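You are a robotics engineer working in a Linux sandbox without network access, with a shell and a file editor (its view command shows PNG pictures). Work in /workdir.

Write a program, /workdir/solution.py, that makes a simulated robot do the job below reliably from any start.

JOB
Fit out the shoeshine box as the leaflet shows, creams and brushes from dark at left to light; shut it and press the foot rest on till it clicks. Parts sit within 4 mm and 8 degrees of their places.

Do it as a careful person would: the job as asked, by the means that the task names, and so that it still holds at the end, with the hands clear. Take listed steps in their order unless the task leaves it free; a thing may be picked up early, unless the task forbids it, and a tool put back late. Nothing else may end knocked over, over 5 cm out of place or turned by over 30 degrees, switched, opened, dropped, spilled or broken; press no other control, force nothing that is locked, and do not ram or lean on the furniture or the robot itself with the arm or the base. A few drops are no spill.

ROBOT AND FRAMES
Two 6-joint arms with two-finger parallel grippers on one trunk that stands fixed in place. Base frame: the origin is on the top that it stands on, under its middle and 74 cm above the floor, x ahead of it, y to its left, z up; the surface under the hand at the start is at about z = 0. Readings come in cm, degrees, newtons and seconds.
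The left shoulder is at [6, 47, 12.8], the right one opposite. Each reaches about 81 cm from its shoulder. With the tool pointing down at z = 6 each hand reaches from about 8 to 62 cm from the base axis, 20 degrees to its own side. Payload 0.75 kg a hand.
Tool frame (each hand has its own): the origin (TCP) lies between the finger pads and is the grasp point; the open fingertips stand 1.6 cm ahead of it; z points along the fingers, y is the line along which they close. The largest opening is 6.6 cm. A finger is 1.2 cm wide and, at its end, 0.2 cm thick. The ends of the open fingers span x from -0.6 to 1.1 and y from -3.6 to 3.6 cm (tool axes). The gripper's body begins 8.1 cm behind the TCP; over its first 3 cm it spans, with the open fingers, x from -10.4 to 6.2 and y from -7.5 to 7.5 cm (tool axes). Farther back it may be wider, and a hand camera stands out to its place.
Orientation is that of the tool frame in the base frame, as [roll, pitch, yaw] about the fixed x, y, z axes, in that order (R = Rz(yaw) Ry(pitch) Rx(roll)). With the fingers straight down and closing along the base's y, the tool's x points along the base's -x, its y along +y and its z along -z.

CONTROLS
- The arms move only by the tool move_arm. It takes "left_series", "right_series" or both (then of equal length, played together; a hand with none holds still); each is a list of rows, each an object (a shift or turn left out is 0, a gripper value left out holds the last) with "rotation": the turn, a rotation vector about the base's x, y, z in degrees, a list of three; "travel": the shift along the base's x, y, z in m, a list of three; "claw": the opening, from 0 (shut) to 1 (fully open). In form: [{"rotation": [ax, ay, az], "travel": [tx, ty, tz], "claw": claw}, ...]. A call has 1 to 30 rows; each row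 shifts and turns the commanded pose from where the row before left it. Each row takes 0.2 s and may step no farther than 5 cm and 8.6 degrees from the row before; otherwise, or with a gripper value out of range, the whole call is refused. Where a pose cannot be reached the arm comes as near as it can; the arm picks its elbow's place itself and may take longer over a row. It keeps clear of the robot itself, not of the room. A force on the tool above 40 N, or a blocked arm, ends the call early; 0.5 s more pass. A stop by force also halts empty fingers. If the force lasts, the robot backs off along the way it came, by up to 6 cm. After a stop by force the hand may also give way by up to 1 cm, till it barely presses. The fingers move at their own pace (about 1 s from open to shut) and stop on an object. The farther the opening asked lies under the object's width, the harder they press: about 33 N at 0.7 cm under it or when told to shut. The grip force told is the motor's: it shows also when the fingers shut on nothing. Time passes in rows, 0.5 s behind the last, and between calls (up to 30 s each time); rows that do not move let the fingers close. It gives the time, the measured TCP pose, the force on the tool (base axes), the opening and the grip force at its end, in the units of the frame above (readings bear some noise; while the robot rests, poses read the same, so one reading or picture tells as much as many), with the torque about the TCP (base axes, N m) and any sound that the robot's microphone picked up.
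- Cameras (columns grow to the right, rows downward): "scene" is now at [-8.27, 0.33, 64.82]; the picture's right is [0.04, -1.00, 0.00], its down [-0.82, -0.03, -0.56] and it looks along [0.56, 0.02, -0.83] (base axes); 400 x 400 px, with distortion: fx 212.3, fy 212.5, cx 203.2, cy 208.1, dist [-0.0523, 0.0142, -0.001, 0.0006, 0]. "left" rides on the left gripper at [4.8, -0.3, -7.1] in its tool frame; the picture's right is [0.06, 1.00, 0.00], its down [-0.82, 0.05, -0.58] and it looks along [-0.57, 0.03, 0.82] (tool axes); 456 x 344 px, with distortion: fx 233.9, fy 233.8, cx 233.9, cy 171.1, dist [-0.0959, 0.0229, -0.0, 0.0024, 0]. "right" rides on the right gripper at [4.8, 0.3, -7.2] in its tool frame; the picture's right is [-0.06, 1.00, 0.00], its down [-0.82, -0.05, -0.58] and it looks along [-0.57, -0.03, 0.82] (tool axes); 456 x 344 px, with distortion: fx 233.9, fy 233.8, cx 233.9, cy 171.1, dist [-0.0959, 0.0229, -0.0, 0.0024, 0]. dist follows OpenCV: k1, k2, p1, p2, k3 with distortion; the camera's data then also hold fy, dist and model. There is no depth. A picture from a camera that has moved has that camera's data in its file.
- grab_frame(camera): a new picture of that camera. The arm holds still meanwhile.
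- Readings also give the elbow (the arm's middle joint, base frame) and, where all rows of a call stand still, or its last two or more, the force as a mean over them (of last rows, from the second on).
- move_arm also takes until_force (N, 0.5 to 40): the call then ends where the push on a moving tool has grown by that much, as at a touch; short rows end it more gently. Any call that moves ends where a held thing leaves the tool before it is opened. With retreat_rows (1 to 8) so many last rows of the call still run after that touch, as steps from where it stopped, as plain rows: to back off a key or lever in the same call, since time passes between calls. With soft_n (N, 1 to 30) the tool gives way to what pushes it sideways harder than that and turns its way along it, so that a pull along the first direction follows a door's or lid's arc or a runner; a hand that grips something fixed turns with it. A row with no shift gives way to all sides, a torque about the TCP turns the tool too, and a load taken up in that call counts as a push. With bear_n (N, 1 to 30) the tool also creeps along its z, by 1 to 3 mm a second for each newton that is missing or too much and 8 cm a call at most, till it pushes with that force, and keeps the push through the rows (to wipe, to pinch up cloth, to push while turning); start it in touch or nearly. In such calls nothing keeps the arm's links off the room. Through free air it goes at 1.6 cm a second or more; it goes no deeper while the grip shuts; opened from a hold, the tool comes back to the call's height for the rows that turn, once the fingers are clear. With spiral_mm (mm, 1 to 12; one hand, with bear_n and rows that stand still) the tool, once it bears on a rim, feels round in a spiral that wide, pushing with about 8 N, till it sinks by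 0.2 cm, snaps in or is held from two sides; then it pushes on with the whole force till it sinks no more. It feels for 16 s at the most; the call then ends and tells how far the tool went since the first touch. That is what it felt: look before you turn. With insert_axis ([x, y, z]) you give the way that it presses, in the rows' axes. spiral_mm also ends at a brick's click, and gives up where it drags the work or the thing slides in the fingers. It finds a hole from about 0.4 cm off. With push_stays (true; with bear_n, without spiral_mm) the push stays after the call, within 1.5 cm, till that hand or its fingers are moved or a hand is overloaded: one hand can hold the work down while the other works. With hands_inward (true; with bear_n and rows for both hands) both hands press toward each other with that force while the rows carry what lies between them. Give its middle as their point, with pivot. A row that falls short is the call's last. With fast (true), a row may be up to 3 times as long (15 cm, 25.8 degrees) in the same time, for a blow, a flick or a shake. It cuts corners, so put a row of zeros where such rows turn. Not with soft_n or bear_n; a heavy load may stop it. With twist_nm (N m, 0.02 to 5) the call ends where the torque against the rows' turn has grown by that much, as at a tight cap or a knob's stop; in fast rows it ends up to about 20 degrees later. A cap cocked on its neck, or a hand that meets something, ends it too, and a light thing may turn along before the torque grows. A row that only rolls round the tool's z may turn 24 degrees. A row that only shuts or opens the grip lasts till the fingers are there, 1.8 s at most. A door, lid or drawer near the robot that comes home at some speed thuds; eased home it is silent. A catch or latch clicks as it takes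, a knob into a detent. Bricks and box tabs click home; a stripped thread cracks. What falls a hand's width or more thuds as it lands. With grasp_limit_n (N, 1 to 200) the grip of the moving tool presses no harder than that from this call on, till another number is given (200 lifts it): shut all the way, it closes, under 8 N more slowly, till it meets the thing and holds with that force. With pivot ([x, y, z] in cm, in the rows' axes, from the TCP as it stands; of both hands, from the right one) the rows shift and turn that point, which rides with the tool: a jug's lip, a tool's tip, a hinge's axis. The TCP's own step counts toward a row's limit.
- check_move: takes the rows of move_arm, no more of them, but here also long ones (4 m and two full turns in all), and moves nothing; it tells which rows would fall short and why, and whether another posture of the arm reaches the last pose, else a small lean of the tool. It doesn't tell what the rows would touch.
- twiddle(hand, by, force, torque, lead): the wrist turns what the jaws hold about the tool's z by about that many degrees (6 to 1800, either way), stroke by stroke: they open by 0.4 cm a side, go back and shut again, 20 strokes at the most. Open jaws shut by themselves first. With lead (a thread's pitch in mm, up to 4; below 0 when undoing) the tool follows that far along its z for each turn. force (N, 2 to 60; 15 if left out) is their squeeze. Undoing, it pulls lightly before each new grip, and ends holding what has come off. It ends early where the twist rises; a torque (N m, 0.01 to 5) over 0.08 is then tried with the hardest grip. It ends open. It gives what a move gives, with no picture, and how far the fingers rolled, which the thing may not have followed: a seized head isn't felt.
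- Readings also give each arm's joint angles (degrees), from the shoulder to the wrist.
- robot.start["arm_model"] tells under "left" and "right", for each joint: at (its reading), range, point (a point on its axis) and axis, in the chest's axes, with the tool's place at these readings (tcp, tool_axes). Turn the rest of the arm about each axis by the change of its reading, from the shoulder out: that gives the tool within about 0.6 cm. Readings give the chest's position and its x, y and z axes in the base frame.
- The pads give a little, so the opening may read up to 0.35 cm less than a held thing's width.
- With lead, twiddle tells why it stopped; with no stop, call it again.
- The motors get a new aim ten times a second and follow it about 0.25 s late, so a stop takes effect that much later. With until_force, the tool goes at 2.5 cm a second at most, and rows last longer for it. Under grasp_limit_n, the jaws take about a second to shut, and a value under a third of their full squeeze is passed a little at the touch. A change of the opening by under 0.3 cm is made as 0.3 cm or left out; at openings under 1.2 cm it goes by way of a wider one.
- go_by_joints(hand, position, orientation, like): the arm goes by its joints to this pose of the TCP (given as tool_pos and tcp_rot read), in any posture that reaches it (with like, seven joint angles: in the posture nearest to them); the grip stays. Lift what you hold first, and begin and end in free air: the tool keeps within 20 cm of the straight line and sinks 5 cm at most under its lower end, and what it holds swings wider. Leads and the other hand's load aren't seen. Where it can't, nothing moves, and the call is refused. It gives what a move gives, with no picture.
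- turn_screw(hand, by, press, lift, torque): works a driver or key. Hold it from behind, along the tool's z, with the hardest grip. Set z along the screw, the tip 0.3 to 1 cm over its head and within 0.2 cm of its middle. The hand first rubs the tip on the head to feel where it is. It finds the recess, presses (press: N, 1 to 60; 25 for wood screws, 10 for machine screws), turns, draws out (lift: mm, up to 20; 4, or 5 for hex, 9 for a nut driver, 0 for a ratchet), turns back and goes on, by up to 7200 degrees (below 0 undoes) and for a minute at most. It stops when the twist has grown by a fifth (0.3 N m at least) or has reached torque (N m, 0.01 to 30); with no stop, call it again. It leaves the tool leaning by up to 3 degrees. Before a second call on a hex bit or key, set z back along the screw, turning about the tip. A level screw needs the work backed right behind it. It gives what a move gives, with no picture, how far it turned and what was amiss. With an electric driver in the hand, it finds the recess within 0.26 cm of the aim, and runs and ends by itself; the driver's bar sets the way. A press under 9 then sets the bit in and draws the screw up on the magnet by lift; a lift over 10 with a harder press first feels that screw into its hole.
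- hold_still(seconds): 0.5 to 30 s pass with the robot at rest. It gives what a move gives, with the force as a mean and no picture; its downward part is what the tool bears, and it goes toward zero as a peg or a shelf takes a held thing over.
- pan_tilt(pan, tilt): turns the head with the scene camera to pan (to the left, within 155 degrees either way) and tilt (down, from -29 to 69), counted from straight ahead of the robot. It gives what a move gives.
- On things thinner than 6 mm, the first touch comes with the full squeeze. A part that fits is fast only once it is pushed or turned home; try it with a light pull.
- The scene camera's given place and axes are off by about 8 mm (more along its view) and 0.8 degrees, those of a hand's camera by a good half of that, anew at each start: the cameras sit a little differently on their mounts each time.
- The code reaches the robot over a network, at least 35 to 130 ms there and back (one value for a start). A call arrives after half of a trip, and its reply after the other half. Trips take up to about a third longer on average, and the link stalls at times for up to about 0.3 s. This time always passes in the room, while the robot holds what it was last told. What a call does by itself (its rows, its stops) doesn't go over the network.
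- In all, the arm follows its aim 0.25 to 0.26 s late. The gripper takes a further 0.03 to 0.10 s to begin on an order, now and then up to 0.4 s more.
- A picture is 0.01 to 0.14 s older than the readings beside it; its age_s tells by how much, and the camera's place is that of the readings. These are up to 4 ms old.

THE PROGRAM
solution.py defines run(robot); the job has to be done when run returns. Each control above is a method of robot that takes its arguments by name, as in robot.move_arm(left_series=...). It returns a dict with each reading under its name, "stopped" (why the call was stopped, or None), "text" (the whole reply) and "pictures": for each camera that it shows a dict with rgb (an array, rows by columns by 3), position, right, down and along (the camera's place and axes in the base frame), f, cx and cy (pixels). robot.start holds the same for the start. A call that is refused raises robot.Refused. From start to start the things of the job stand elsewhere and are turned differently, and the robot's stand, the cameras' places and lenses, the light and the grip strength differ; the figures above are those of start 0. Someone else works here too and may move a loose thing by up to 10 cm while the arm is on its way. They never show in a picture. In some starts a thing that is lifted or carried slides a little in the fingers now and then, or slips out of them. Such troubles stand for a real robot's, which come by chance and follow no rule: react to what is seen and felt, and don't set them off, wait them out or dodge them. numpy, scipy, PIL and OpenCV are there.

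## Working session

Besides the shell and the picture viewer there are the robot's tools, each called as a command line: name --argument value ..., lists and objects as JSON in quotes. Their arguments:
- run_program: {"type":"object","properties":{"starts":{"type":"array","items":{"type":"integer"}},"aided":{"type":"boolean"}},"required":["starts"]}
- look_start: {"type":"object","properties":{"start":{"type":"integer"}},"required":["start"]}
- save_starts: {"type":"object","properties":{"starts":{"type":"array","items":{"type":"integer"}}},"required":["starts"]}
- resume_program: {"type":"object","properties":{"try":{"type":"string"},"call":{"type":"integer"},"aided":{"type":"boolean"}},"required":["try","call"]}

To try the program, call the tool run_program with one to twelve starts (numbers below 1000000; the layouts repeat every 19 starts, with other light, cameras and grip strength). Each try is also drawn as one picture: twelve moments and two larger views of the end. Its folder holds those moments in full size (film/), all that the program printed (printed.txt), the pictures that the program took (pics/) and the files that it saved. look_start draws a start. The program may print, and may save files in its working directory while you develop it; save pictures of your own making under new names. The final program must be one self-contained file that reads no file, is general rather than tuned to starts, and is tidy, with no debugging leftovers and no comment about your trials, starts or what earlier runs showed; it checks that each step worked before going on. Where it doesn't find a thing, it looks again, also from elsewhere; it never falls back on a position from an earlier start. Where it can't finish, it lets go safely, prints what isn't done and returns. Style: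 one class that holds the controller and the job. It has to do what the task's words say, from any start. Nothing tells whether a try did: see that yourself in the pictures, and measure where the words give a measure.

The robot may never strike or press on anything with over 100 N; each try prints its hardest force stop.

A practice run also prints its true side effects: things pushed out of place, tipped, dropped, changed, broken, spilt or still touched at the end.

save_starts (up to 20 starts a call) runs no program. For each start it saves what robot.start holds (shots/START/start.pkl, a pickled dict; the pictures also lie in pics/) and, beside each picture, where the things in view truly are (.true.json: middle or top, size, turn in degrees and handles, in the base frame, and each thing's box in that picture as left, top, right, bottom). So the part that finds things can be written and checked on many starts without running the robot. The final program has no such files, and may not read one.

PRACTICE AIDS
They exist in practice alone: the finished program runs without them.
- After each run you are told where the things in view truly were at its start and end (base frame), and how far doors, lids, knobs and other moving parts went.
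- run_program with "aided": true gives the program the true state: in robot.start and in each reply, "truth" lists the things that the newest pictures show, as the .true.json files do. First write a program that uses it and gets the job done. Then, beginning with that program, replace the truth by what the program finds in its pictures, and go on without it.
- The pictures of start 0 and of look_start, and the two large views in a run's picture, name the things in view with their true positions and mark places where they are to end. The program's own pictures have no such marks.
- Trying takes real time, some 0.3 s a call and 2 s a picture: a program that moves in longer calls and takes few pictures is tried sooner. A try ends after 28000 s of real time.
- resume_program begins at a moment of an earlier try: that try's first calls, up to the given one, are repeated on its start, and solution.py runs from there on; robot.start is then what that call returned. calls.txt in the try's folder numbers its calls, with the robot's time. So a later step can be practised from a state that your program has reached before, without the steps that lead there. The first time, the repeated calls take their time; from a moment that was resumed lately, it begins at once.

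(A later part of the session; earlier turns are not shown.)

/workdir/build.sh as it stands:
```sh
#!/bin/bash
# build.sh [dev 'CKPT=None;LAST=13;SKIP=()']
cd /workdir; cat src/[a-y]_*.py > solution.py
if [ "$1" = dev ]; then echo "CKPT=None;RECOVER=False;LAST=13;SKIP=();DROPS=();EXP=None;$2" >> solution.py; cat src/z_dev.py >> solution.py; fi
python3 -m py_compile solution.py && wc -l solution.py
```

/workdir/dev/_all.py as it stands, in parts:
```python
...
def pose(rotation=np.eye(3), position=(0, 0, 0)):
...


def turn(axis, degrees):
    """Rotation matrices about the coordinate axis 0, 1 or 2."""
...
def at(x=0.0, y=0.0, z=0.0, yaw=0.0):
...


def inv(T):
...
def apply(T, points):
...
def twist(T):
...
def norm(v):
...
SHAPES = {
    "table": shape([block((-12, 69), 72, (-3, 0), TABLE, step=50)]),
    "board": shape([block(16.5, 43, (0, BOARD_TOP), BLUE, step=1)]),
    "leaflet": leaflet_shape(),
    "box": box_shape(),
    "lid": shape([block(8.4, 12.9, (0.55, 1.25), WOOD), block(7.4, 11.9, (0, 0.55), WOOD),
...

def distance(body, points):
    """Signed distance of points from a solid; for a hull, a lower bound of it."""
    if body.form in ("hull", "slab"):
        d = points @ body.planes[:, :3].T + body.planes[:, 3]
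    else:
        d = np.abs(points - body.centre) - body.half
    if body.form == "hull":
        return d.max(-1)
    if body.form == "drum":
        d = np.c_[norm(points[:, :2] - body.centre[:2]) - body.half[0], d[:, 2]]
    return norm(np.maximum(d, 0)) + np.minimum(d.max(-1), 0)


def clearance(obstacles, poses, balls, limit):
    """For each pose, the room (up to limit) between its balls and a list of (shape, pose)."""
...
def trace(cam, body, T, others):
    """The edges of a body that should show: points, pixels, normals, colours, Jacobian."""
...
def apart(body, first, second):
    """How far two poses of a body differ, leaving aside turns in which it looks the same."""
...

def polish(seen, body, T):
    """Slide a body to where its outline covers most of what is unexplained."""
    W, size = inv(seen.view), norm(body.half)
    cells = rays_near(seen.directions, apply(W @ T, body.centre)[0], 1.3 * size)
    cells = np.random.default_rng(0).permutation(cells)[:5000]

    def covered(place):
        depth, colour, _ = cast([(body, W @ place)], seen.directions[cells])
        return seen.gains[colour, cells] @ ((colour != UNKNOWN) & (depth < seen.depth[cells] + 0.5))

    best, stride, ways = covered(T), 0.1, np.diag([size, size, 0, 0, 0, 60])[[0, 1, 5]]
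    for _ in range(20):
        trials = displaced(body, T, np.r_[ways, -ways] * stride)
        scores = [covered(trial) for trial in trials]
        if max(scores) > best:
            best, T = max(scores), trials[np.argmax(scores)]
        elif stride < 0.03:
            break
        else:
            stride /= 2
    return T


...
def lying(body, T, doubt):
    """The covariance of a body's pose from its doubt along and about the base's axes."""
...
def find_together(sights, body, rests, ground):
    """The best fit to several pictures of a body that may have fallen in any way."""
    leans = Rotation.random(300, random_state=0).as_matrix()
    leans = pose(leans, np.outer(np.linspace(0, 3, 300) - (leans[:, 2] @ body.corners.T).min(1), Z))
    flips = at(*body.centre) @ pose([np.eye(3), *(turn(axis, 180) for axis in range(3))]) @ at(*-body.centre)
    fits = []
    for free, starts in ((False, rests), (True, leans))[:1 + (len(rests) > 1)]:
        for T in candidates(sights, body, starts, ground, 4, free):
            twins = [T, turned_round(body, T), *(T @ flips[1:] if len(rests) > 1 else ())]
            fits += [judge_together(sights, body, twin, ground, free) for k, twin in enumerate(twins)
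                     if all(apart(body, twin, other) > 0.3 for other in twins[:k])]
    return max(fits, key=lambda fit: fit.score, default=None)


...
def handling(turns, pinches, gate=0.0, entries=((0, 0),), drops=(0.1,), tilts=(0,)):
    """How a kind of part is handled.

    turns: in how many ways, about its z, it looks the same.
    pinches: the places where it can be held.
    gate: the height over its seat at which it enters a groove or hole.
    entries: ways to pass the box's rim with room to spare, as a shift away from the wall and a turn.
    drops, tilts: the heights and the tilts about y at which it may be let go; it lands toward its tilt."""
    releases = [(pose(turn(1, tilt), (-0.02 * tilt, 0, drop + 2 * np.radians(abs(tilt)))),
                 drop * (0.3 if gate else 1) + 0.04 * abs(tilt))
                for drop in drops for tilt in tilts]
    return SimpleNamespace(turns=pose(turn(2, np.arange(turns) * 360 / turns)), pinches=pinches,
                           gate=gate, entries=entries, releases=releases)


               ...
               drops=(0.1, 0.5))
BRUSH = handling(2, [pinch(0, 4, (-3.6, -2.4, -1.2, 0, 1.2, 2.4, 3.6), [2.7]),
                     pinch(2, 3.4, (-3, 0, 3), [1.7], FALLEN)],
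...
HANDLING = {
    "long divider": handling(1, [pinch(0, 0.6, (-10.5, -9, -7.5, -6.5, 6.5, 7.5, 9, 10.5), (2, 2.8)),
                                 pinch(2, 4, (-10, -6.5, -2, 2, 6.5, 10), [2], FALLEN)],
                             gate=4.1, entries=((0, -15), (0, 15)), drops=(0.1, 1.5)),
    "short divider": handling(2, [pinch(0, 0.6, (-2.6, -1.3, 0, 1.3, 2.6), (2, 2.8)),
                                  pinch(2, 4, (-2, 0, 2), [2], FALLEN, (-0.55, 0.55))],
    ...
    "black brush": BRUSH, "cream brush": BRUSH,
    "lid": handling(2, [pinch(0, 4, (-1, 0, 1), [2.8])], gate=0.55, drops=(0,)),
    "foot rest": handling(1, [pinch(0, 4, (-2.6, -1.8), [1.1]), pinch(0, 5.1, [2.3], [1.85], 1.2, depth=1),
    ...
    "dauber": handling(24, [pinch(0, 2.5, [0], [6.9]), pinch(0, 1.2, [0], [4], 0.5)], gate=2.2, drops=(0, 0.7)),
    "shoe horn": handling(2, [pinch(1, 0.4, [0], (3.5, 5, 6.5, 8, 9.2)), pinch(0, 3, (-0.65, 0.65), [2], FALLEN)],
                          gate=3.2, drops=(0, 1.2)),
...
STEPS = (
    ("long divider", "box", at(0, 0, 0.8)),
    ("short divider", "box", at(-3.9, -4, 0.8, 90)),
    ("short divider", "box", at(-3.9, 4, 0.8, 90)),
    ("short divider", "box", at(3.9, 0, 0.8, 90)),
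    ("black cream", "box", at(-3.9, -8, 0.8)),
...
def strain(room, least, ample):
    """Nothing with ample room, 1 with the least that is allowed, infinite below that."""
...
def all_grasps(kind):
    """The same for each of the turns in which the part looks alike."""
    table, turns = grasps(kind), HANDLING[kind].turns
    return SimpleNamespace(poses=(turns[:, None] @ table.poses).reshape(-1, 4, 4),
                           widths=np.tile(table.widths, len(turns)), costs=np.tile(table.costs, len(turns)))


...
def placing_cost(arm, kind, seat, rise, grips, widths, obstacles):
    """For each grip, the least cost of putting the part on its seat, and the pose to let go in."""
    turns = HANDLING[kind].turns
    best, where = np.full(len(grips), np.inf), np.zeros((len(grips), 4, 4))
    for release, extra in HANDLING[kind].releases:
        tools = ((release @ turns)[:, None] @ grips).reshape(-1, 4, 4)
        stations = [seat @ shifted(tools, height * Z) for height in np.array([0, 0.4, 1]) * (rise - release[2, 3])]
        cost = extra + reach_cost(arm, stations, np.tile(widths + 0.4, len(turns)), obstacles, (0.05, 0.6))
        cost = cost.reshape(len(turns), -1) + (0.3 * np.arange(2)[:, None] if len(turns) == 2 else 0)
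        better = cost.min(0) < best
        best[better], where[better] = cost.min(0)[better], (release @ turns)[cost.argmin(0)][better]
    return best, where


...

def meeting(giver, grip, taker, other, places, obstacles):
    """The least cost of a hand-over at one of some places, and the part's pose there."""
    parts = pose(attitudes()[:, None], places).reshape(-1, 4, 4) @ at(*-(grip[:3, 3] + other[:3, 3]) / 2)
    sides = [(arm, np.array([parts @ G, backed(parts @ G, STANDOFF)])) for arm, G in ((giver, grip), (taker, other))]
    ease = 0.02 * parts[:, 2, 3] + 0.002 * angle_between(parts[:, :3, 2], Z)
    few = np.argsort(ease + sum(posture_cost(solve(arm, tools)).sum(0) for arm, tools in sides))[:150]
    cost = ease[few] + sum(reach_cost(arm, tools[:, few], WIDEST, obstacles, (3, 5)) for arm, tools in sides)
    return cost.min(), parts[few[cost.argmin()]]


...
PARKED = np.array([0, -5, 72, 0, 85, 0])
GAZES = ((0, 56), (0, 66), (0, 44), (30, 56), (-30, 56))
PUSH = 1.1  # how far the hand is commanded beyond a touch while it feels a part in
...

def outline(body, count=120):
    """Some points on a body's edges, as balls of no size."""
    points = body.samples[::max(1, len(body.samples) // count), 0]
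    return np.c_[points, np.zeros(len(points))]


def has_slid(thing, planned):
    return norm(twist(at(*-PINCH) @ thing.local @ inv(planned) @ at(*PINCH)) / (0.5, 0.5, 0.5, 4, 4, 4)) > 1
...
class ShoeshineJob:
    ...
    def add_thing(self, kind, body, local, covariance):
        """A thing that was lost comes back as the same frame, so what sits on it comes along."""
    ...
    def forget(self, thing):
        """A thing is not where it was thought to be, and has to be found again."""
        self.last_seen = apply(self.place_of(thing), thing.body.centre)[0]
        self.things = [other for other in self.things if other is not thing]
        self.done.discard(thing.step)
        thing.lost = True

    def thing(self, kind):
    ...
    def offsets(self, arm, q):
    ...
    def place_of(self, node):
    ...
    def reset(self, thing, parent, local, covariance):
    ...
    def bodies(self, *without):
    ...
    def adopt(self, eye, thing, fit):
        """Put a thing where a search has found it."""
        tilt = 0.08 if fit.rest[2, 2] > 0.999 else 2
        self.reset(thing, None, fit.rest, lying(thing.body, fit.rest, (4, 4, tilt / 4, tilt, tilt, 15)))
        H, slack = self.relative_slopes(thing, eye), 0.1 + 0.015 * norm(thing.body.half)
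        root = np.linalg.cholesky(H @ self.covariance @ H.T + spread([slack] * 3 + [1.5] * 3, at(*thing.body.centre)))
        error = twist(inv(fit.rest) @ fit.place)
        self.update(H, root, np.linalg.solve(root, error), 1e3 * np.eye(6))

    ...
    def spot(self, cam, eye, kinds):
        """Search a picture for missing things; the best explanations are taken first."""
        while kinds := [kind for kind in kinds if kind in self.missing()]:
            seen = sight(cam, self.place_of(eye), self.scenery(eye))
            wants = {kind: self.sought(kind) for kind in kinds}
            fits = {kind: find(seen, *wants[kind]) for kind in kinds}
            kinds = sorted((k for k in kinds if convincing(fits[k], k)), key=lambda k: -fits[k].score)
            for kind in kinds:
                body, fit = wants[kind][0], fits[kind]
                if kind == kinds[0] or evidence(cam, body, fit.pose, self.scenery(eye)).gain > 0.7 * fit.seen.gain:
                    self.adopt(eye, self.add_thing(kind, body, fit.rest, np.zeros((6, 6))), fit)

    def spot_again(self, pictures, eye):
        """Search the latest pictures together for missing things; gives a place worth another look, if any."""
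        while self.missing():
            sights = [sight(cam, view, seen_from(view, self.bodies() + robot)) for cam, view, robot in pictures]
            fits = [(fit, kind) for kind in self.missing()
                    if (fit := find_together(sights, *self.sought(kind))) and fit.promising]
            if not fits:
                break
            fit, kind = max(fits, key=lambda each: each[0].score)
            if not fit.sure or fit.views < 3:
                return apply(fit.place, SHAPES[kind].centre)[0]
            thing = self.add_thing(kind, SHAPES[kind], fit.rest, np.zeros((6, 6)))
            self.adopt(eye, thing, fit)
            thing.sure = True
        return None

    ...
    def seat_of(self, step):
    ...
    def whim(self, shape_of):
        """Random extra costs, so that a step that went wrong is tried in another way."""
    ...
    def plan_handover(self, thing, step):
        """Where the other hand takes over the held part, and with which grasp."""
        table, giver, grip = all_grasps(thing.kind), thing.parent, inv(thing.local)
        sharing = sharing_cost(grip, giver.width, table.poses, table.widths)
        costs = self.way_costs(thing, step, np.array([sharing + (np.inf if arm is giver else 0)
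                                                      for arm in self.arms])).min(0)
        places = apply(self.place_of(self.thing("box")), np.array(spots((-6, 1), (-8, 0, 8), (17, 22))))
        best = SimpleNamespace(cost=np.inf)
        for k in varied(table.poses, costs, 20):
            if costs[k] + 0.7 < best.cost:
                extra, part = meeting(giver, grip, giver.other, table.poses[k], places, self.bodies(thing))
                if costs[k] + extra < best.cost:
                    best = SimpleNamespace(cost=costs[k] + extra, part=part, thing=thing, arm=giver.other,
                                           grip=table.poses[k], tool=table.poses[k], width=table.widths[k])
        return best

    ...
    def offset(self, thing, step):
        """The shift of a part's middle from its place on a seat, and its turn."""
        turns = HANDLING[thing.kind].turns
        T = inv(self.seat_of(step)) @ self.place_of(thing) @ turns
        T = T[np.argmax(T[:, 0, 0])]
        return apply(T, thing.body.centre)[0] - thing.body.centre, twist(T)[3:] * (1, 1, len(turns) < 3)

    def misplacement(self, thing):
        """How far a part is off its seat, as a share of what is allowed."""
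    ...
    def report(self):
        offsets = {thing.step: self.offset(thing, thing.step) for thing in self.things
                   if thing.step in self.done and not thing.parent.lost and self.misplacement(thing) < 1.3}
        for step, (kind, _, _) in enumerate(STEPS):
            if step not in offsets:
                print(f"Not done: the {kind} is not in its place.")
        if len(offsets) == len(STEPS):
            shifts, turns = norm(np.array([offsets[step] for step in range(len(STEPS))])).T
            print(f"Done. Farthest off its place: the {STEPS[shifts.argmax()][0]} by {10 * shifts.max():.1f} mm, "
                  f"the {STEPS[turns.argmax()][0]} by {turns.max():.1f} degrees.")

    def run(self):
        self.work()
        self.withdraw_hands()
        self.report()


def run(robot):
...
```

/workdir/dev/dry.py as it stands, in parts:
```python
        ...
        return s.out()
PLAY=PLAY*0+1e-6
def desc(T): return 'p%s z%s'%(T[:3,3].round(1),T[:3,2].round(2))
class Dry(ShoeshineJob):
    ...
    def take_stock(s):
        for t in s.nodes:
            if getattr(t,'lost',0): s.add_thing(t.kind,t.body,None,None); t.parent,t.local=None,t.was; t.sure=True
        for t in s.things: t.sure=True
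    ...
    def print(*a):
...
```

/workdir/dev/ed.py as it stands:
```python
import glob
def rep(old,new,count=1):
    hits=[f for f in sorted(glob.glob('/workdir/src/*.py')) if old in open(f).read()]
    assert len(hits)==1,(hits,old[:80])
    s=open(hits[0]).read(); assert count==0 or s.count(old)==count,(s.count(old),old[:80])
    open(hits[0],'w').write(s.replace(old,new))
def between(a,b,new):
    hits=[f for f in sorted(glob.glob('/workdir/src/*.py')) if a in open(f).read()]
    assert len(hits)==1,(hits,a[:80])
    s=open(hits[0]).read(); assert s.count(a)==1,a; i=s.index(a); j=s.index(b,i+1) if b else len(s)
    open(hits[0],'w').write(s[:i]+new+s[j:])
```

```bash
cd /workdir && for s in 58 62 65; do awk '/^STEP/{on=($2==10)} on' runs/025_start$s/dev.txt | head -14 | sed 's/  */ /g' | cut -c1-260; echo; done; awk '/^STEP/{on=($2==10)} on' runs/025_start56/dev.txt | head -24 | sed 's/  */ /g' | cut -c1-260
```

```text
STEP 10 foot rest call 508 clock 890.7 cpu 74
 plan left 2.17 p[63.1 26.2 3.4] z[ 0. -0.87 -0.5 ] cam[-0. 0.5 -0.9] [ -3. 59. 50. -62. 78. 105.]
 look 512 scene box 0.76 | None None bad: []
 look 513 left box 0.57 | q 0.59 [63.1 23.48 0.86 0.19 -0.17 0.48] bad: []
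 look 515 left box 0.73 | q 0.62 [63.13 23.47 0.86 0.33 -0.17 0.1 ] bad: []
 shut 517 left 5.12
 holds 517 left width 5.12 miss [ 0.06 0.02 -0.05 0.28 -0.19 0.19]
 look 519 left box 0.49 | q 0.68 [62.89 23.54 3.06 0.6 0.7 -0.36] bad: []
 put left [0. 0. 0.3 0. 0. 0. ] p[46.7 2.3 14.8] z[ 0.01 -0.86 -0.5 ] cam[-0. 0.5 -0.9] [-34. 32. 78. -67. 51. 92.]
 !! 520 move_arm stopped in row 5 (left hand): the held thing left the tool; the commanded pose is now the measured one stopped in row 5 (left hand): the held thing left the tool; the commanded pose is now the measured one [[1.6, 0.0, -1.4], [1.8, 1.6, 0.4]]
 forget 520 foot rest [63.6 23.4 13.1 -0.2 -8.4 -0.1]
## Setback: the foot rest has slipped out of the fingers
 at take_in < send < drive < travel < carry < line_up < deliver < do_step < work
RECOVER 520

STEP 10 foot rest call 511 clock 906.5 cpu 72
 plan left 2.16 p[63.5 26. 3.4] z[ 0. -0.87 -0.5 ] cam[-0. 0.5 -0.9] [ -4. 60. 47. -62. 78. 104.]
 look 515 scene box 0.78 | None None bad: []
 look 516 left box 0.63 | q 0.61 [63.53 23.28 0.89 0.06 -0.14 0.51] bad: []
 look 518 left box 0.77 | q 0.63 [63.57 23.32 0.9 0.07 -0.17 0.29] bad: []
 shut 520 left 5.11
 holds 520 left width 5.11 miss [ 0.07 -0.01 -0.06 0.03 0.05 -0.13]
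 look 522 left box 0.64 | q 0.67 [63.4 23.53 2.98 2.58 0.64 0.27] bad: []
 put left [0. 0. 0.3 0. 0. 0. ] p[47.1 2.1 14.7] z[ 0.01 -0.88 -0.47] cam[ 0. 0.5 -0.9] [-34. 33. 78. -71. 51. 96.]
 !! 523 move_arm stopped in row 8 (left hand): the held thing left the tool; the commanded pose is now the measured one stopped in row 8 (left hand): the held thing left the tool; the commanded pose is now the measured one [[-3.1, 0.2, -1.3], [-2.9, -0.3, -2.6
 forget 523 foot rest [61.1 16.4 16.1 0.2 -9.1 -0. ]
## Setback: the foot rest has slipped out of the fingers
 at take_in < send < drive < travel < carry < line_up < deliver < do_step < work
RECOVER 523

STEP 10 foot rest call 518 clock 919.1 cpu 80
 plan left 2.12 p[63.4 25.8 3.4] z[ 0.01 -0.87 -0.5 ] cam[-0. 0.5 -0.9] [ -4. 60. 49. -62. 77. 104.]
 look 522 scene box 0.71 | None None bad: []
 look 523 left box 0.67 | q 0.55 [63.37 23.08 0.86 0.23 0. 0.37] bad: []
 look 525 left box 0.70 | q 0.59 [63.4 23.12 0.87 0.12 -0.02 0.42] bad: []
 shut 527 left 5.12
 holds 527 left width 5.12 miss [ 0. -0.09 0.06 -0.02 0.11 0.16]
 look 529 left box 0.56 | q 0.71 [63.4 23.09 2.88 0.87 0.69 0.14] bad: []
 put left [0. 0. 0.3 0. 0. 0. ] p[47.1 2.1 14.9] z[ 0.01 -0.87 -0.49] cam[-0. 0.5 -0.9] [-34. 33. 77. -67. 51. 92.]
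 !! 530 move_arm stopped in row 6 (left hand): the held thing left the tool; the commanded pose is now the measured one stopped in row 6 (left hand): the held thing left the tool; the commanded pose is now the measured one [[-2.5, 0.5, -0.6], [2.7, -0.5, 2.3]]
 forget 530 foot rest [ 63.9 22.2 14.6 0.1 -10.2 0.2]
## Setback: the foot rest has slipped out of the fingers
 at take_in < send < drive < travel < carry < line_up < deliver < do_step < work
RECOVER 530

STEP 10 foot rest call 491 clock 889.6 cpu 74
 plan left 2.11 p[63.7 25.6 3.4] z[-0. -0.87 -0.5 ] cam[ 0. 0.5 -0.9] [ -4. 61. 46. -62. 78. 103.]
 look 496 scene box 0.75 | None None bad: []
 look 497 left box 0.52 | q 0.56 [63.67 22.88 0.85 0.18 -0.12 0.36] bad: []
 look 499 left box 0.64 | q 0.62 [63.68 22.88 0.85 0.17 -0.13 0.17] bad: []
 shut 501 left 5.1
 holds 501 left width 5.1 miss [ 0.09 0.06 0.04 -0.04 0.04 0.06]
 look 503 left box 0.52 | q 0.72 [63.45 22.89 2.92 0.79 0.99 0.23] bad: []
 put left [0. 0. 0.3 0. 0. 0. ] p[47.4 1.7 14.9] z[-0. -0.87 -0.5 ] cam[ 0. 0.5 -0.9] [-34. 34. 75. -66. 52. 91.]
 look 507 right box 0.71 | q 0.59 [-0.22 -0.21 3.45 0.19 0.68 0.03] bad: []
 look 508 left box None | q 0.68 [-0.2 -0.31 3.47 0.4 0.54 -0.06] bad: []
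 glide 509 [-0.04 -0.03 2.66 0.16 -0.17 -0.11] F [0.8, 0.8, -1.0] 5.1
 look 510 right box 0.73 | q 0.55 [-0.02 -0.03 2.66 0.18 -0.04 -0.11] bad: []
 look 511 left box None | q 0.68 [ 0.04 -0.13 2.66 0.39 -0.07 -0.15] bad: []
 glide 512 [ 0.02 0.01 2.04 -0.01 -0.02 -0.02] F [0.4, 0.1, -0.5] 5.1
 nudge 513 [ 0.06 -0.01 1.83 -0.09 -0.02 0.01] F [0.8, -1.1, -0.3] 5.1
 wiggle 514 [ 0.24 -0. 1.14 -0.92 -0.28 0.39] F [2.1, -1.0, 1.1] 5.1
 look 515 right box 0.74 | q 0.53 [ 0.22 0.03 1.08 -0.76 -0.14 0.5 ] bad: []
 look 516 left box None | q 0.68 [ 0.3 -0.04 1.11 -0.64 -0.22 0.32] bad: []
 wiggle 517 [-0.06 0.11 0.23 -0.38 -0.33 -0.24] F [1.3, -1.1, -0.4] 5.1
 look 518 right box 0.73 | q 0.57 [-0.07 0.13 0.18 -0.13 -0.3 -0.02] bad: []
 look 519 left box None | q 0.51 [ 0.01 0.03 0.22 -0.22 -0.3 -0.21] bad: []
 felt True h 0.26 box [47.46 -0.84 -0.34]
 look 522 right box 0.76 | q 0.60 [-0.02 0.14 0.04 0.38 0.06 0.16] bad: []
```

```bash
cd /workdir && for d in runs/01[4-9]_* runs/021_* runs/025_*; do [ -f $d/dev.txt ] && awk -v d=$d '/^STEP/{st=$2" "$3" "$4; n=0} /^ holds/{n++; h=$0; tot++} /held thing left/{print d,st,"hold",n,"total",tot,substr($0,1,50)}' $d/dev.txt; done; awk '/^STEP/{on=($2==10)} on' runs/021_start55/dev.txt | grep -v look | sed 's/  */ /g' | cut -c1-200 | head -30
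```

```text
runs/018_start18 0 long divider hold 1 total 1   !! 42 move_arm stopped in row 5 (right hand): th
runs/018_start27 7 black brush hold 1 total 16   !! 415 move_arm stopped in row 6 (left hand): th
runs/019_start18 10 foot rest hold 1 total 20   !! 509 move_arm stopped in row 8 (left hand): th
runs/019_start32 11 dauber call hold 1 total 23   !! 683 move_arm stopped in row 3 (left hand): th
runs/021_start48 10 foot rest hold 1 total 19   !! 497 move_arm stopped in row 5 (left hand): th
runs/021_start55 10 foot rest hold 1 total 19   !! 524 move_arm stopped in row 4 (left hand): th
runs/025_start58 10 foot rest hold 1 total 20   !! 520 move_arm stopped in row 5 (left hand): th
runs/025_start61 6 white cream hold 1 total 15   !! 355 move_arm stopped in row 6 (left hand): th
runs/025_start62 10 foot rest hold 1 total 20   !! 523 move_arm stopped in row 8 (left hand): th
runs/025_start65 10 foot rest hold 1 total 20   !! 530 move_arm stopped in row 6 (left hand): th
STEP 10 foot rest call 511 clock 922.9 cpu 90
 plan left 2.14 p[64. 25.9 3.4] z[-0. -0.87 -0.5 ] cam[ 0. 0.5 -0.9] [ -4. 62. 44. -62. 79. 102.]
 shut 521 left 5.1
 holds 521 left width 5.1 miss [ 0.03 -0.02 -0.02 -0.01 -0.16 -0.16]
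 put left [0. 0. 0.3 0. 0. 0. ] p[47.6 2. 14.7] z[ 0.01 -0.86 -0.51] cam[-0. 0.5 -0.9] [-34. 33. 75. -65. 51. 90.]
 !! 524 move_arm stopped in row 4 (left hand): the held thing left the tool; the commanded pose is now the measured one stopped in row 4 (left hand): the held thing left the tool; the commanded pose i
 forget 524 foot rest [64.6 23. 10.9 -0.7 -6.2 -0.5]
## Setback: the foot rest has slipped out of the fingers
 at take_in < send < drive < travel < carry < line_up < deliver < do_step < work
RECOVER 524
 anchor 526 left [ 0.04 -0.27 -0.22 -0.33 -0.22 0.12] [ 0.04 -0.27 -0.22 -0.33 -0.22 0.12] [0.1, -5.1, 0.0, 68.7, 31.1, 88.6, -60.7]
 anchor 527 right [ 0.03 -0.33 0.01 -0.04 -0.28 0.04] [ 0.03 -0.33 0.01 -0.04 -0.28 0.04] [-0.2, -4.6, 0.0, 70.2, 12.7, 88.6, 59.9]
 hint [64.1 24.2 2.1]
 hint [64. 24.3 2.2]
 adopt 537 left foot rest [ 64.3 24.2 0.7 -1.4 -11.3 -4. ] together sc53 c[64.1 24.2 2.1] tilt 11 TRUE [([63.4, 24.1, 2.3], 0)]
STEP 10 foot rest call 537 clock 980.8 cpu 103
 plan left 3.62 p[64.1 27. 3.1] z[ 0.04 -0.88 -0.47] cam[ 0.2 0.5 -0.9] [ -2. 60. 49. -64. 77. 118.]
 shut 547 left 5.1
 holds 547 left width 5.1 miss [ 0.13 -0.01 -0.1 0.31 0.94 -0.65]
 forget 557 foot rest [60. 40.7 1.5 -0.3 -0.1 56.3]
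## Setback: the foot rest is not to be made out in the fingers
 at watch < pick_up < do_step < work
RECOVER 559
 hint [59.1 41.1 2.9]
 hint [59.5 40.7 2.2]
 adopt 571 left foot rest [59.5 40.7 0.9 -0. -0. 56.2] together sc187 c[59.5 40.7 2.2] tilt 0 TRUE [([58.9, 40.5, 2.3], 0)]
STEP 10 foot rest call 571 clock 1061.0 cpu 120
 plan left 0.86 p[60.5 40. 3. ] z[ 0.64 -0.43 -0.64] cam[-0.5 0.4 -0.8] [ 2. 29. 104. -84. 27. 108.]
 shut 580 left 4.35
 holds 580 left width 4.35 miss [-0.04 -0.07 -0.04 -0.03 0.07 0.16]
```

```bash
cd /workdir/dev && sed 's/^PLAY=PLAY\*0+1e-6/PLAY=PLAY*0+1e-6\nfor k in ("short divider","black brush","lid","shoe horn"): HANDLING[k].turns=HANDLING[k].turns[:1]/' dry.py > dry1.py && (timeout 550 python3 dry1.py 0 5 9 2>&1 | tail -3) & (sleep 1; cd /workdir/dev; timeout 550 python3 dry1.py 12 14 16 2>&1 | tail -3); wait; cd /workdir; grep -h "found lid" runs/025_start*/dev.txt; for s in 56 57; do awk '/^STEP/{on=($2==9)} on&&/^ (plan|put)/' runs/025_start$s/dev.txt; done
```

```text
0  0:RL(5.2) 1:LRLR(8.0) 2:L(0.2) 3:LR(5.6 d1.5) 4:LRLR(8.5) 5:L(0.7) 6:L(0.8) 7:LR(4.6 d0.7) 8:L(1.4 d0.7) 9:RL(4.5) 10:L(2.1) 11:L(0.2) 12:L(0.2) 13:LR(3.9) | arm 2.7@2 palm 1.2@3 t 749 pics 181 cpu 45
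5  0:RL(5.2) 1:LRLR(8.0) 2:L(0.2) 3:LR(5.6 d1.5) 4:LRLR(8.5) 5:L(0.7) 6:L(0.8) 7:LR(4.7 d0.7) 8:L(1.4 d0.7) 9:RL(4.5) 10:L(2.1) 11:L(0.2) 12:L(0.2) 13:LR(3.9) | arm 2.7@2 palm 1.2@3 t 749 pics 181 cpu 25
9  0:RL(5.2) 1:LRLR(8.0) 2:L(0.0) 3:L(1.1 d1.5) 4:LRLR(8.5) 5:L(0.4) 6:L(0.8) 7:LR(4.7 d0.7) 8:L(1.4 d0.7) 9:RL(4.5) 10:L(2.1) 11:L(0.2) 12:L(0.2) 13:LR!w2(3.9) | arm 2.3@3 palm 1.2@9 t 732 pics 177 cpu 27
12  0:RL(5.2) 1:LRLR(8.0) 2:L(0.2) 3:LR(5.6 d1.5) 4:LRLR(8.5) 5:L(0.7) 6:L(0.8) 7:LR(4.7 d0.7) 8:L(1.4 d0.7) 9:RL(4.5) 10:L(2.1) 11:L(0.2) 12:L(0.2) 13:LR(3.9) | arm 2.5@2 palm 1.2@3 t 742 pics 181 cpu 46
14  0:RL(5.2) 1:LRLR(8.0) 2:L(0.1) 3:LR(5.6 d1.5) 4:LRLR(8.5) 5:L(0.7) 6:L(0.8) 7:LR(4.7 d0.7) 8:L(1.4 d0.7) 9:RL(4.5) 10:L(2.1) 11:L(0.2) 12:L(0.2) 13:LR(3.9) | arm 2.9@2 palm 1.2@3 t 747 pics 181 cpu 25
16  0:RL(5.2) 1:LRLR(8.0) 2:L(0.1) 3:LR(5.6 d1.5) 4:LRLR(8.5) 5:L(0.7) 6:L(0.8) 7:LR(4.7 d0.7) 8:L(1.4 d0.7) 9:RL(4.5) 10:L(2.1) 11:L(0.2) 12:L(0.2) 13:LR(3.9) | arm 2.9@2 palm 1.2@3 t 736 pics 181 cpu 26
 found lid [ 50.8 -30.2  89.9] votes 0
 found lid [ 50.7 -29.7  89.6] votes 0
 found lid [ 50.1 -29.6 -90.2] votes 0
 found lid [ 49.9 -30.3  89.2] votes 0
 found lid [ 50.5 -30.  -91. ] votes 0
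 found lid [ 50.3 -30.4  89.4] votes 0
 found lid [ 50.9 -29.7 -90. ] votes 0
 found lid [ 50.  -30.2 -90.2] votes 0
 found lid [ 50.4 -29.9  89.8] votes 0
 found lid [ 50.6 -30.   89.8] votes 0
 plan right 0.00 p[ 50.  -30.1   4.5] z[ 0.5  -0.   -0.87] cam[ 0.9 -0.   0.5] [  26.   16.  111.  -28.   28. -131.]
 put right [  0.   0.   0.   0.   0. 180.] p[47.3 -1.5 11.3] z[ 0.    0.5  -0.87] cam[0.  0.9 0.5] [ 41.  42.  52.  24.  67. 125.]
 plan right 0.00 p[ 49.7 -29.7   4.5] z[ 0.5  -0.   -0.87] cam[ 0.9 -0.   0.5] [  27.   16.  111.  -29.   28. -130.]
 put right [  0.   0.   0.   0.   0. 180.] p[47.1 -1.1 11.2] z[-0.    0.49 -0.87] cam[0.  0.9 0.5] [ 41.  43.  51.  24.  67. 126.]
```

```bash
cd /workdir && cat > /tmp/e2.py <<'EOF'
import sys; sys.path.insert(0,'/workdir/dev')
from ed import *
rep('''def polish(seen, body, T):''','''def flips_of(body):
    """No turn, and the half turns about a body's own axes."""
    return at(*body.centre) @ pose([np.eye(3), *(turn(axis, 180) for axis in range(3))]) @ at(*-body.centre)


def flip_toward(body, T, former, whims=np.zeros(4)):
    """Of the flips that leave a body looking the same, the one that brings its pose nearest to a former one."""
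    flips = flips_of(body)
    nearness = np.trace((inv(former) @ T @ flips)[:, :3, :3], axis1=1, axis2=2) + whims
    return flips[np.where([apart(body, flip, at()) < 0.3 for flip in flips], nearness, -np.inf).argmax()]


def polish(seen, body, T):''')
rep('''    flips = at(*body.centre) @ pose([np.eye(3), *(turn(axis, 180) for axis in range(3))]) @ at(*-body.centre)
    fits = []''','''    fits = []''')
rep('''*(T @ flips[1:] if len(rests) > 1 else ())]''','''*(T @ flips_of(body)[1:] if len(rests) > 1 else ())]''')
rep('''        """Put a thing where a search has found it."""
        tilt = 0.08 if fit.rest[2, 2] > 0.999 else 2
        self.reset(thing, None, fit.rest, lying(thing.body, fit.rest, (4, 4, tilt / 4, tilt, tilt, 15)))
''','''        """Put a thing where a search has found it; of ways round that look alike, it keeps its former one."""
        flip = flip_toward(thing.body, fit.rest, self.place_of(thing), self.whim(np.zeros(4)))
        rest = fit.rest @ flip
        tilt = 0.08 if rest[2, 2] > 0.999 else 2
        self.reset(thing, None, rest, lying(thing.body, rest, (4, 4, tilt / 4, tilt, tilt, 15)))
''')
rep('''        error = twist(inv(fit.rest) @ fit.place)
''','''        error = twist(inv(rest) @ fit.place @ flip)
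''')
rep('''        self.last_seen = apply(self.place_of(thing), thing.body.centre)[0]
''','''        thing.parent, thing.local = None, self.place_of(thing)
        self.last_seen = apply(thing.local, thing.body.centre)[0]
''')
rep('''self.adopt(eye, self.add_thing(kind, body, fit.rest, np.zeros((6, 6))), fit)''','''self.adopt(eye, self.add_thing(kind, body, LAID_OUT, np.zeros((6, 6))), fit)''')
rep('''            thing = self.add_thing(kind, SHAPES[kind], fit.rest, np.zeros((6, 6)))''','''            thing = self.add_thing(kind, SHAPES[kind], LAID_OUT, np.zeros((6, 6)))''')
rep('''GAZES = (''','''LAID_OUT = at(yaw=45)  # things are at first taken to stand upright, with a yaw between -45 and 135
GAZES = (''')
rep('''BRUSH = handling(2,''','''BRUSH = handling(1,''')
rep('''"short divider": handling(2,''','''"short divider": handling(1,''')
rep('''"lid": handling(2,''','''"lid": handling(1,''')
rep('''"shoe horn": handling(2,''','''"shoe horn": handling(1,''')
rep('''    turns: in how many ways, about its z, it looks the same.''','''    turns: in how many ways, about its z, it may be put in; only round parts have a choice.''')
rep('''        cost = cost.reshape(len(turns), -1) + (0.3 * np.arange(2)[:, None] if len(turns) == 2 else 0)
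''','''        cost = cost.reshape(len(turns), -1)
''')
rep('''    """The same for each of the turns in which the part looks alike."""''','''    """The same for each of the turns in which the part may be put in."""''')
rep('''        turns = HANDLING[thing.kind].turns
        T = inv(self.seat_of(step)) @ self.place_of(thing) @ turns
        T = T[np.argmax(T[:, 0, 0])]
        return apply(T, thing.body.centre)[0] - thing.body.centre, twist(T)[3:] * (1, 1, len(turns) < 3)
''','''        turns = HANDLING[thing.kind].turns
        T = inv(self.seat_of(step)) @ self.place_of(thing) @ turns
        T = T[np.argmax(T[:, 0, 0])]
        T = T @ flip_toward(thing.body, T, at())
        return apply(T, thing.body.centre)[0] - thing.body.centre, twist(T)[3:] * (1, 1, len(turns) == 1)
''')
rep('''def meeting(giver, grip, taker, other, places, obstacles):''','''def meeting(body, giver, grip, taker, other, places, obstacles):''')
rep('''    return cost.min(), parts[few[cost.argmin()]]''','''    cost += strain(clearance(obstacles, parts[few], outline(body), 4), 2, 4)
    return cost.min(), parts[few[cost.argmin()]]''')
rep('''extra, part = meeting(giver, grip, giver.other, table.poses[k], places, self.bodies(thing))''','''extra, part = meeting(thing.body, giver, grip, giver.other, table.poses[k], places, self.bodies(thing))''')
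rep('''def outline(body, count=120):
    """Some points on a body's edges, as balls of no size."""
    points = body.samples[::max(1, len(body.samples) // count), 0]
    return np.c_[points, np.zeros(len(points))]


''','')
rep('''def distance(body, points):''','''def outline(body, count=120):
    """Some points on a body's edges, as balls of no size."""
    points = body.samples[::max(1, len(body.samples) // count), 0]
    return np.c_[points, np.zeros(len(points))]


def distance(body, points):''')
between('''        if len(offsets) == len(STEPS):''','''    def run(self):''','''        if len(offsets) == len(STEPS):
            shifts, turns = np.array([offsets[step] for step in range(len(STEPS))]).swapaxes(0, 1)
            measures = {"mm aside": 10 * norm(shifts[:, :2]), "mm high": 10 * shifts[:, 2], "degrees": norm(turns)}
            print("Done. The worst offsets seen: " + ", ".join(
                f"{values.max():.1f} {name} ({STEPS[values.argmax()][0]})" for name, values in measures.items()))

''')
EOF
python3 /tmp/e2.py && ./build.sh dev && cd dev && sed -i 's/t.parent,t.local=None,t.was/t.parent,t.local=None,t.was/' dry.py && (V=1 timeout 550 python3 dry.py 0 2>&1 | grep -A8 "STEP 9"; timeout 550 python3 dry.py 5 9 2>&1 | tail -3) & (sleep 8; cd /workdir/dev; JIT=.15 timeout 550 python3 dry.py 12 14 16 3 2>&1 | tail -4); wait; awk 'length>120' /workdir/src/[a-y]*.py
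```

```text
2436 solution.py
STEP 9
  take right 4.53 p[ 52.1 -29.8   5.1] z[-0.21  0.   -0.98] [19. 40. 64.  4. 87. 18.]
  take left 1.92 p[40.8  1.2 17.7] z[ 0.18 -0.82 -0.54] [-43.  18.  93. -61.  32.  89.]
  put left [0. 0. 0. 0. 0. 0.] p[47.   1.3 11.4] z[ 0.   -0.87 -0.5 ] [-35.  36.  78. -70.  49.  97.]
STEP 10
  take left 2.13 p[63.3 25.8  3.4] z[ 0.   -0.87 -0.5 ] [ -4.  60.  48. -62.  78. 104.]
  put left [0.  0.  0.3 0.  0.  0. ] p[47.   2.2 15. ] z[-0.   -0.87 -0.5 ] [-34.  32.  77. -67.  52.  92.]
STEP 11
  take left 0.19 p[56.5 21.6  8.8] z[ 0.   -0.77 -0.64] [-11.  39.  72. -54.  68. 100.]
5  0:RL(5.2) 1:LRLR(8.0) 2:L(0.2) 3:LR(5.6 d1.5) 4:LRLR(8.5) 5:L(0.7) 6:L(0.8) 7:LR(4.7 d0.7) 8:L(1.4 d0.7) 9:RL(4.5) 10:L(2.1) 11:L(0.2) 12:L(0.2) 13:LR(3.9) | arm 2.7@2 palm 1.2@3 t 754 pics 181 cpu 48
9  0:RL(5.2) 1:LRLR(8.0) 2:L(0.0) 3:L(1.1 d1.5) 4:LRLR(8.5) 5:L(0.4) 6:L(0.8) 7:LR(4.7 d0.7) 8:L(1.4 d0.7) 9:RL(4.5) 10:L(2.1) 11:L(0.2) 12:L(0.2) 13:LR(3.9) | arm 2.3@3 palm 1.2@9 t 735 pics 177 cpu 30
12  0:RL(5.3) 1:LRLR(8.0) 2:L(0.2) 3:LR(5.6 d1.5) 4:LRLR(8.5) 5:L(0.7) 6:L(0.8) 7:LR(4.8 d0.7) 8:L(1.4 d0.7) 9:RL(4.7) 10:L(2.3) 11:L(0.2) 12:L(0.2) 13:LR!w2(3.9) | arm 2.6@2 palm 1.2@3 t 752 pics 181 cpu 46
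14  0:RL(5.1) 1:LRLR(8.0) 2:L(0.1) 3:LR(5.3 d1.5) 4:LRLR(8.5) 5:L(0.5) 6:L(0.8) 7:LR(4.6 d0.7) 8:L(1.4 d0.7) 9:RL(4.4) 10:L(2.4) 11:L(0.2) 12:L(0.2) 13:LR(3.9) | arm 2.8@4 palm 1.2@9 t 774 pics 181 cpu 35
16  0:RL(5.0) 1:LRLR(8.0) 2:L(0.1) 3:LR(5.6 d1.5) 4:LRLR(8.5) 5:L(0.7) 6:L(0.8) 7:LR(4.7 d0.7) 8:L(1.4 d0.7) 9:RL(4.8) 10:L(2.2) 11:L(0.2) 12:L(0.2) 13:LR(3.9) | arm 2.9@2 palm 1.0@3 t 750 pics 181 cpu 30
3  0:RL(5.4) 1:LRLR(8.0) 2:L(0.6 d1.5) 3:LR(5.5 d1.5) 4:LRLR(8.5) 5:L(0.8) 6:L(0.8) 7:LR(4.4) 8:L(1.4 d0.7) 9:RL(4.5) 10:L(2.0) 11:L(0.2) 12:L(0.2) 13:LR(3.9) | arm 2.5@5 palm 1.2@0 t 766 pics 181 cpu 25
```

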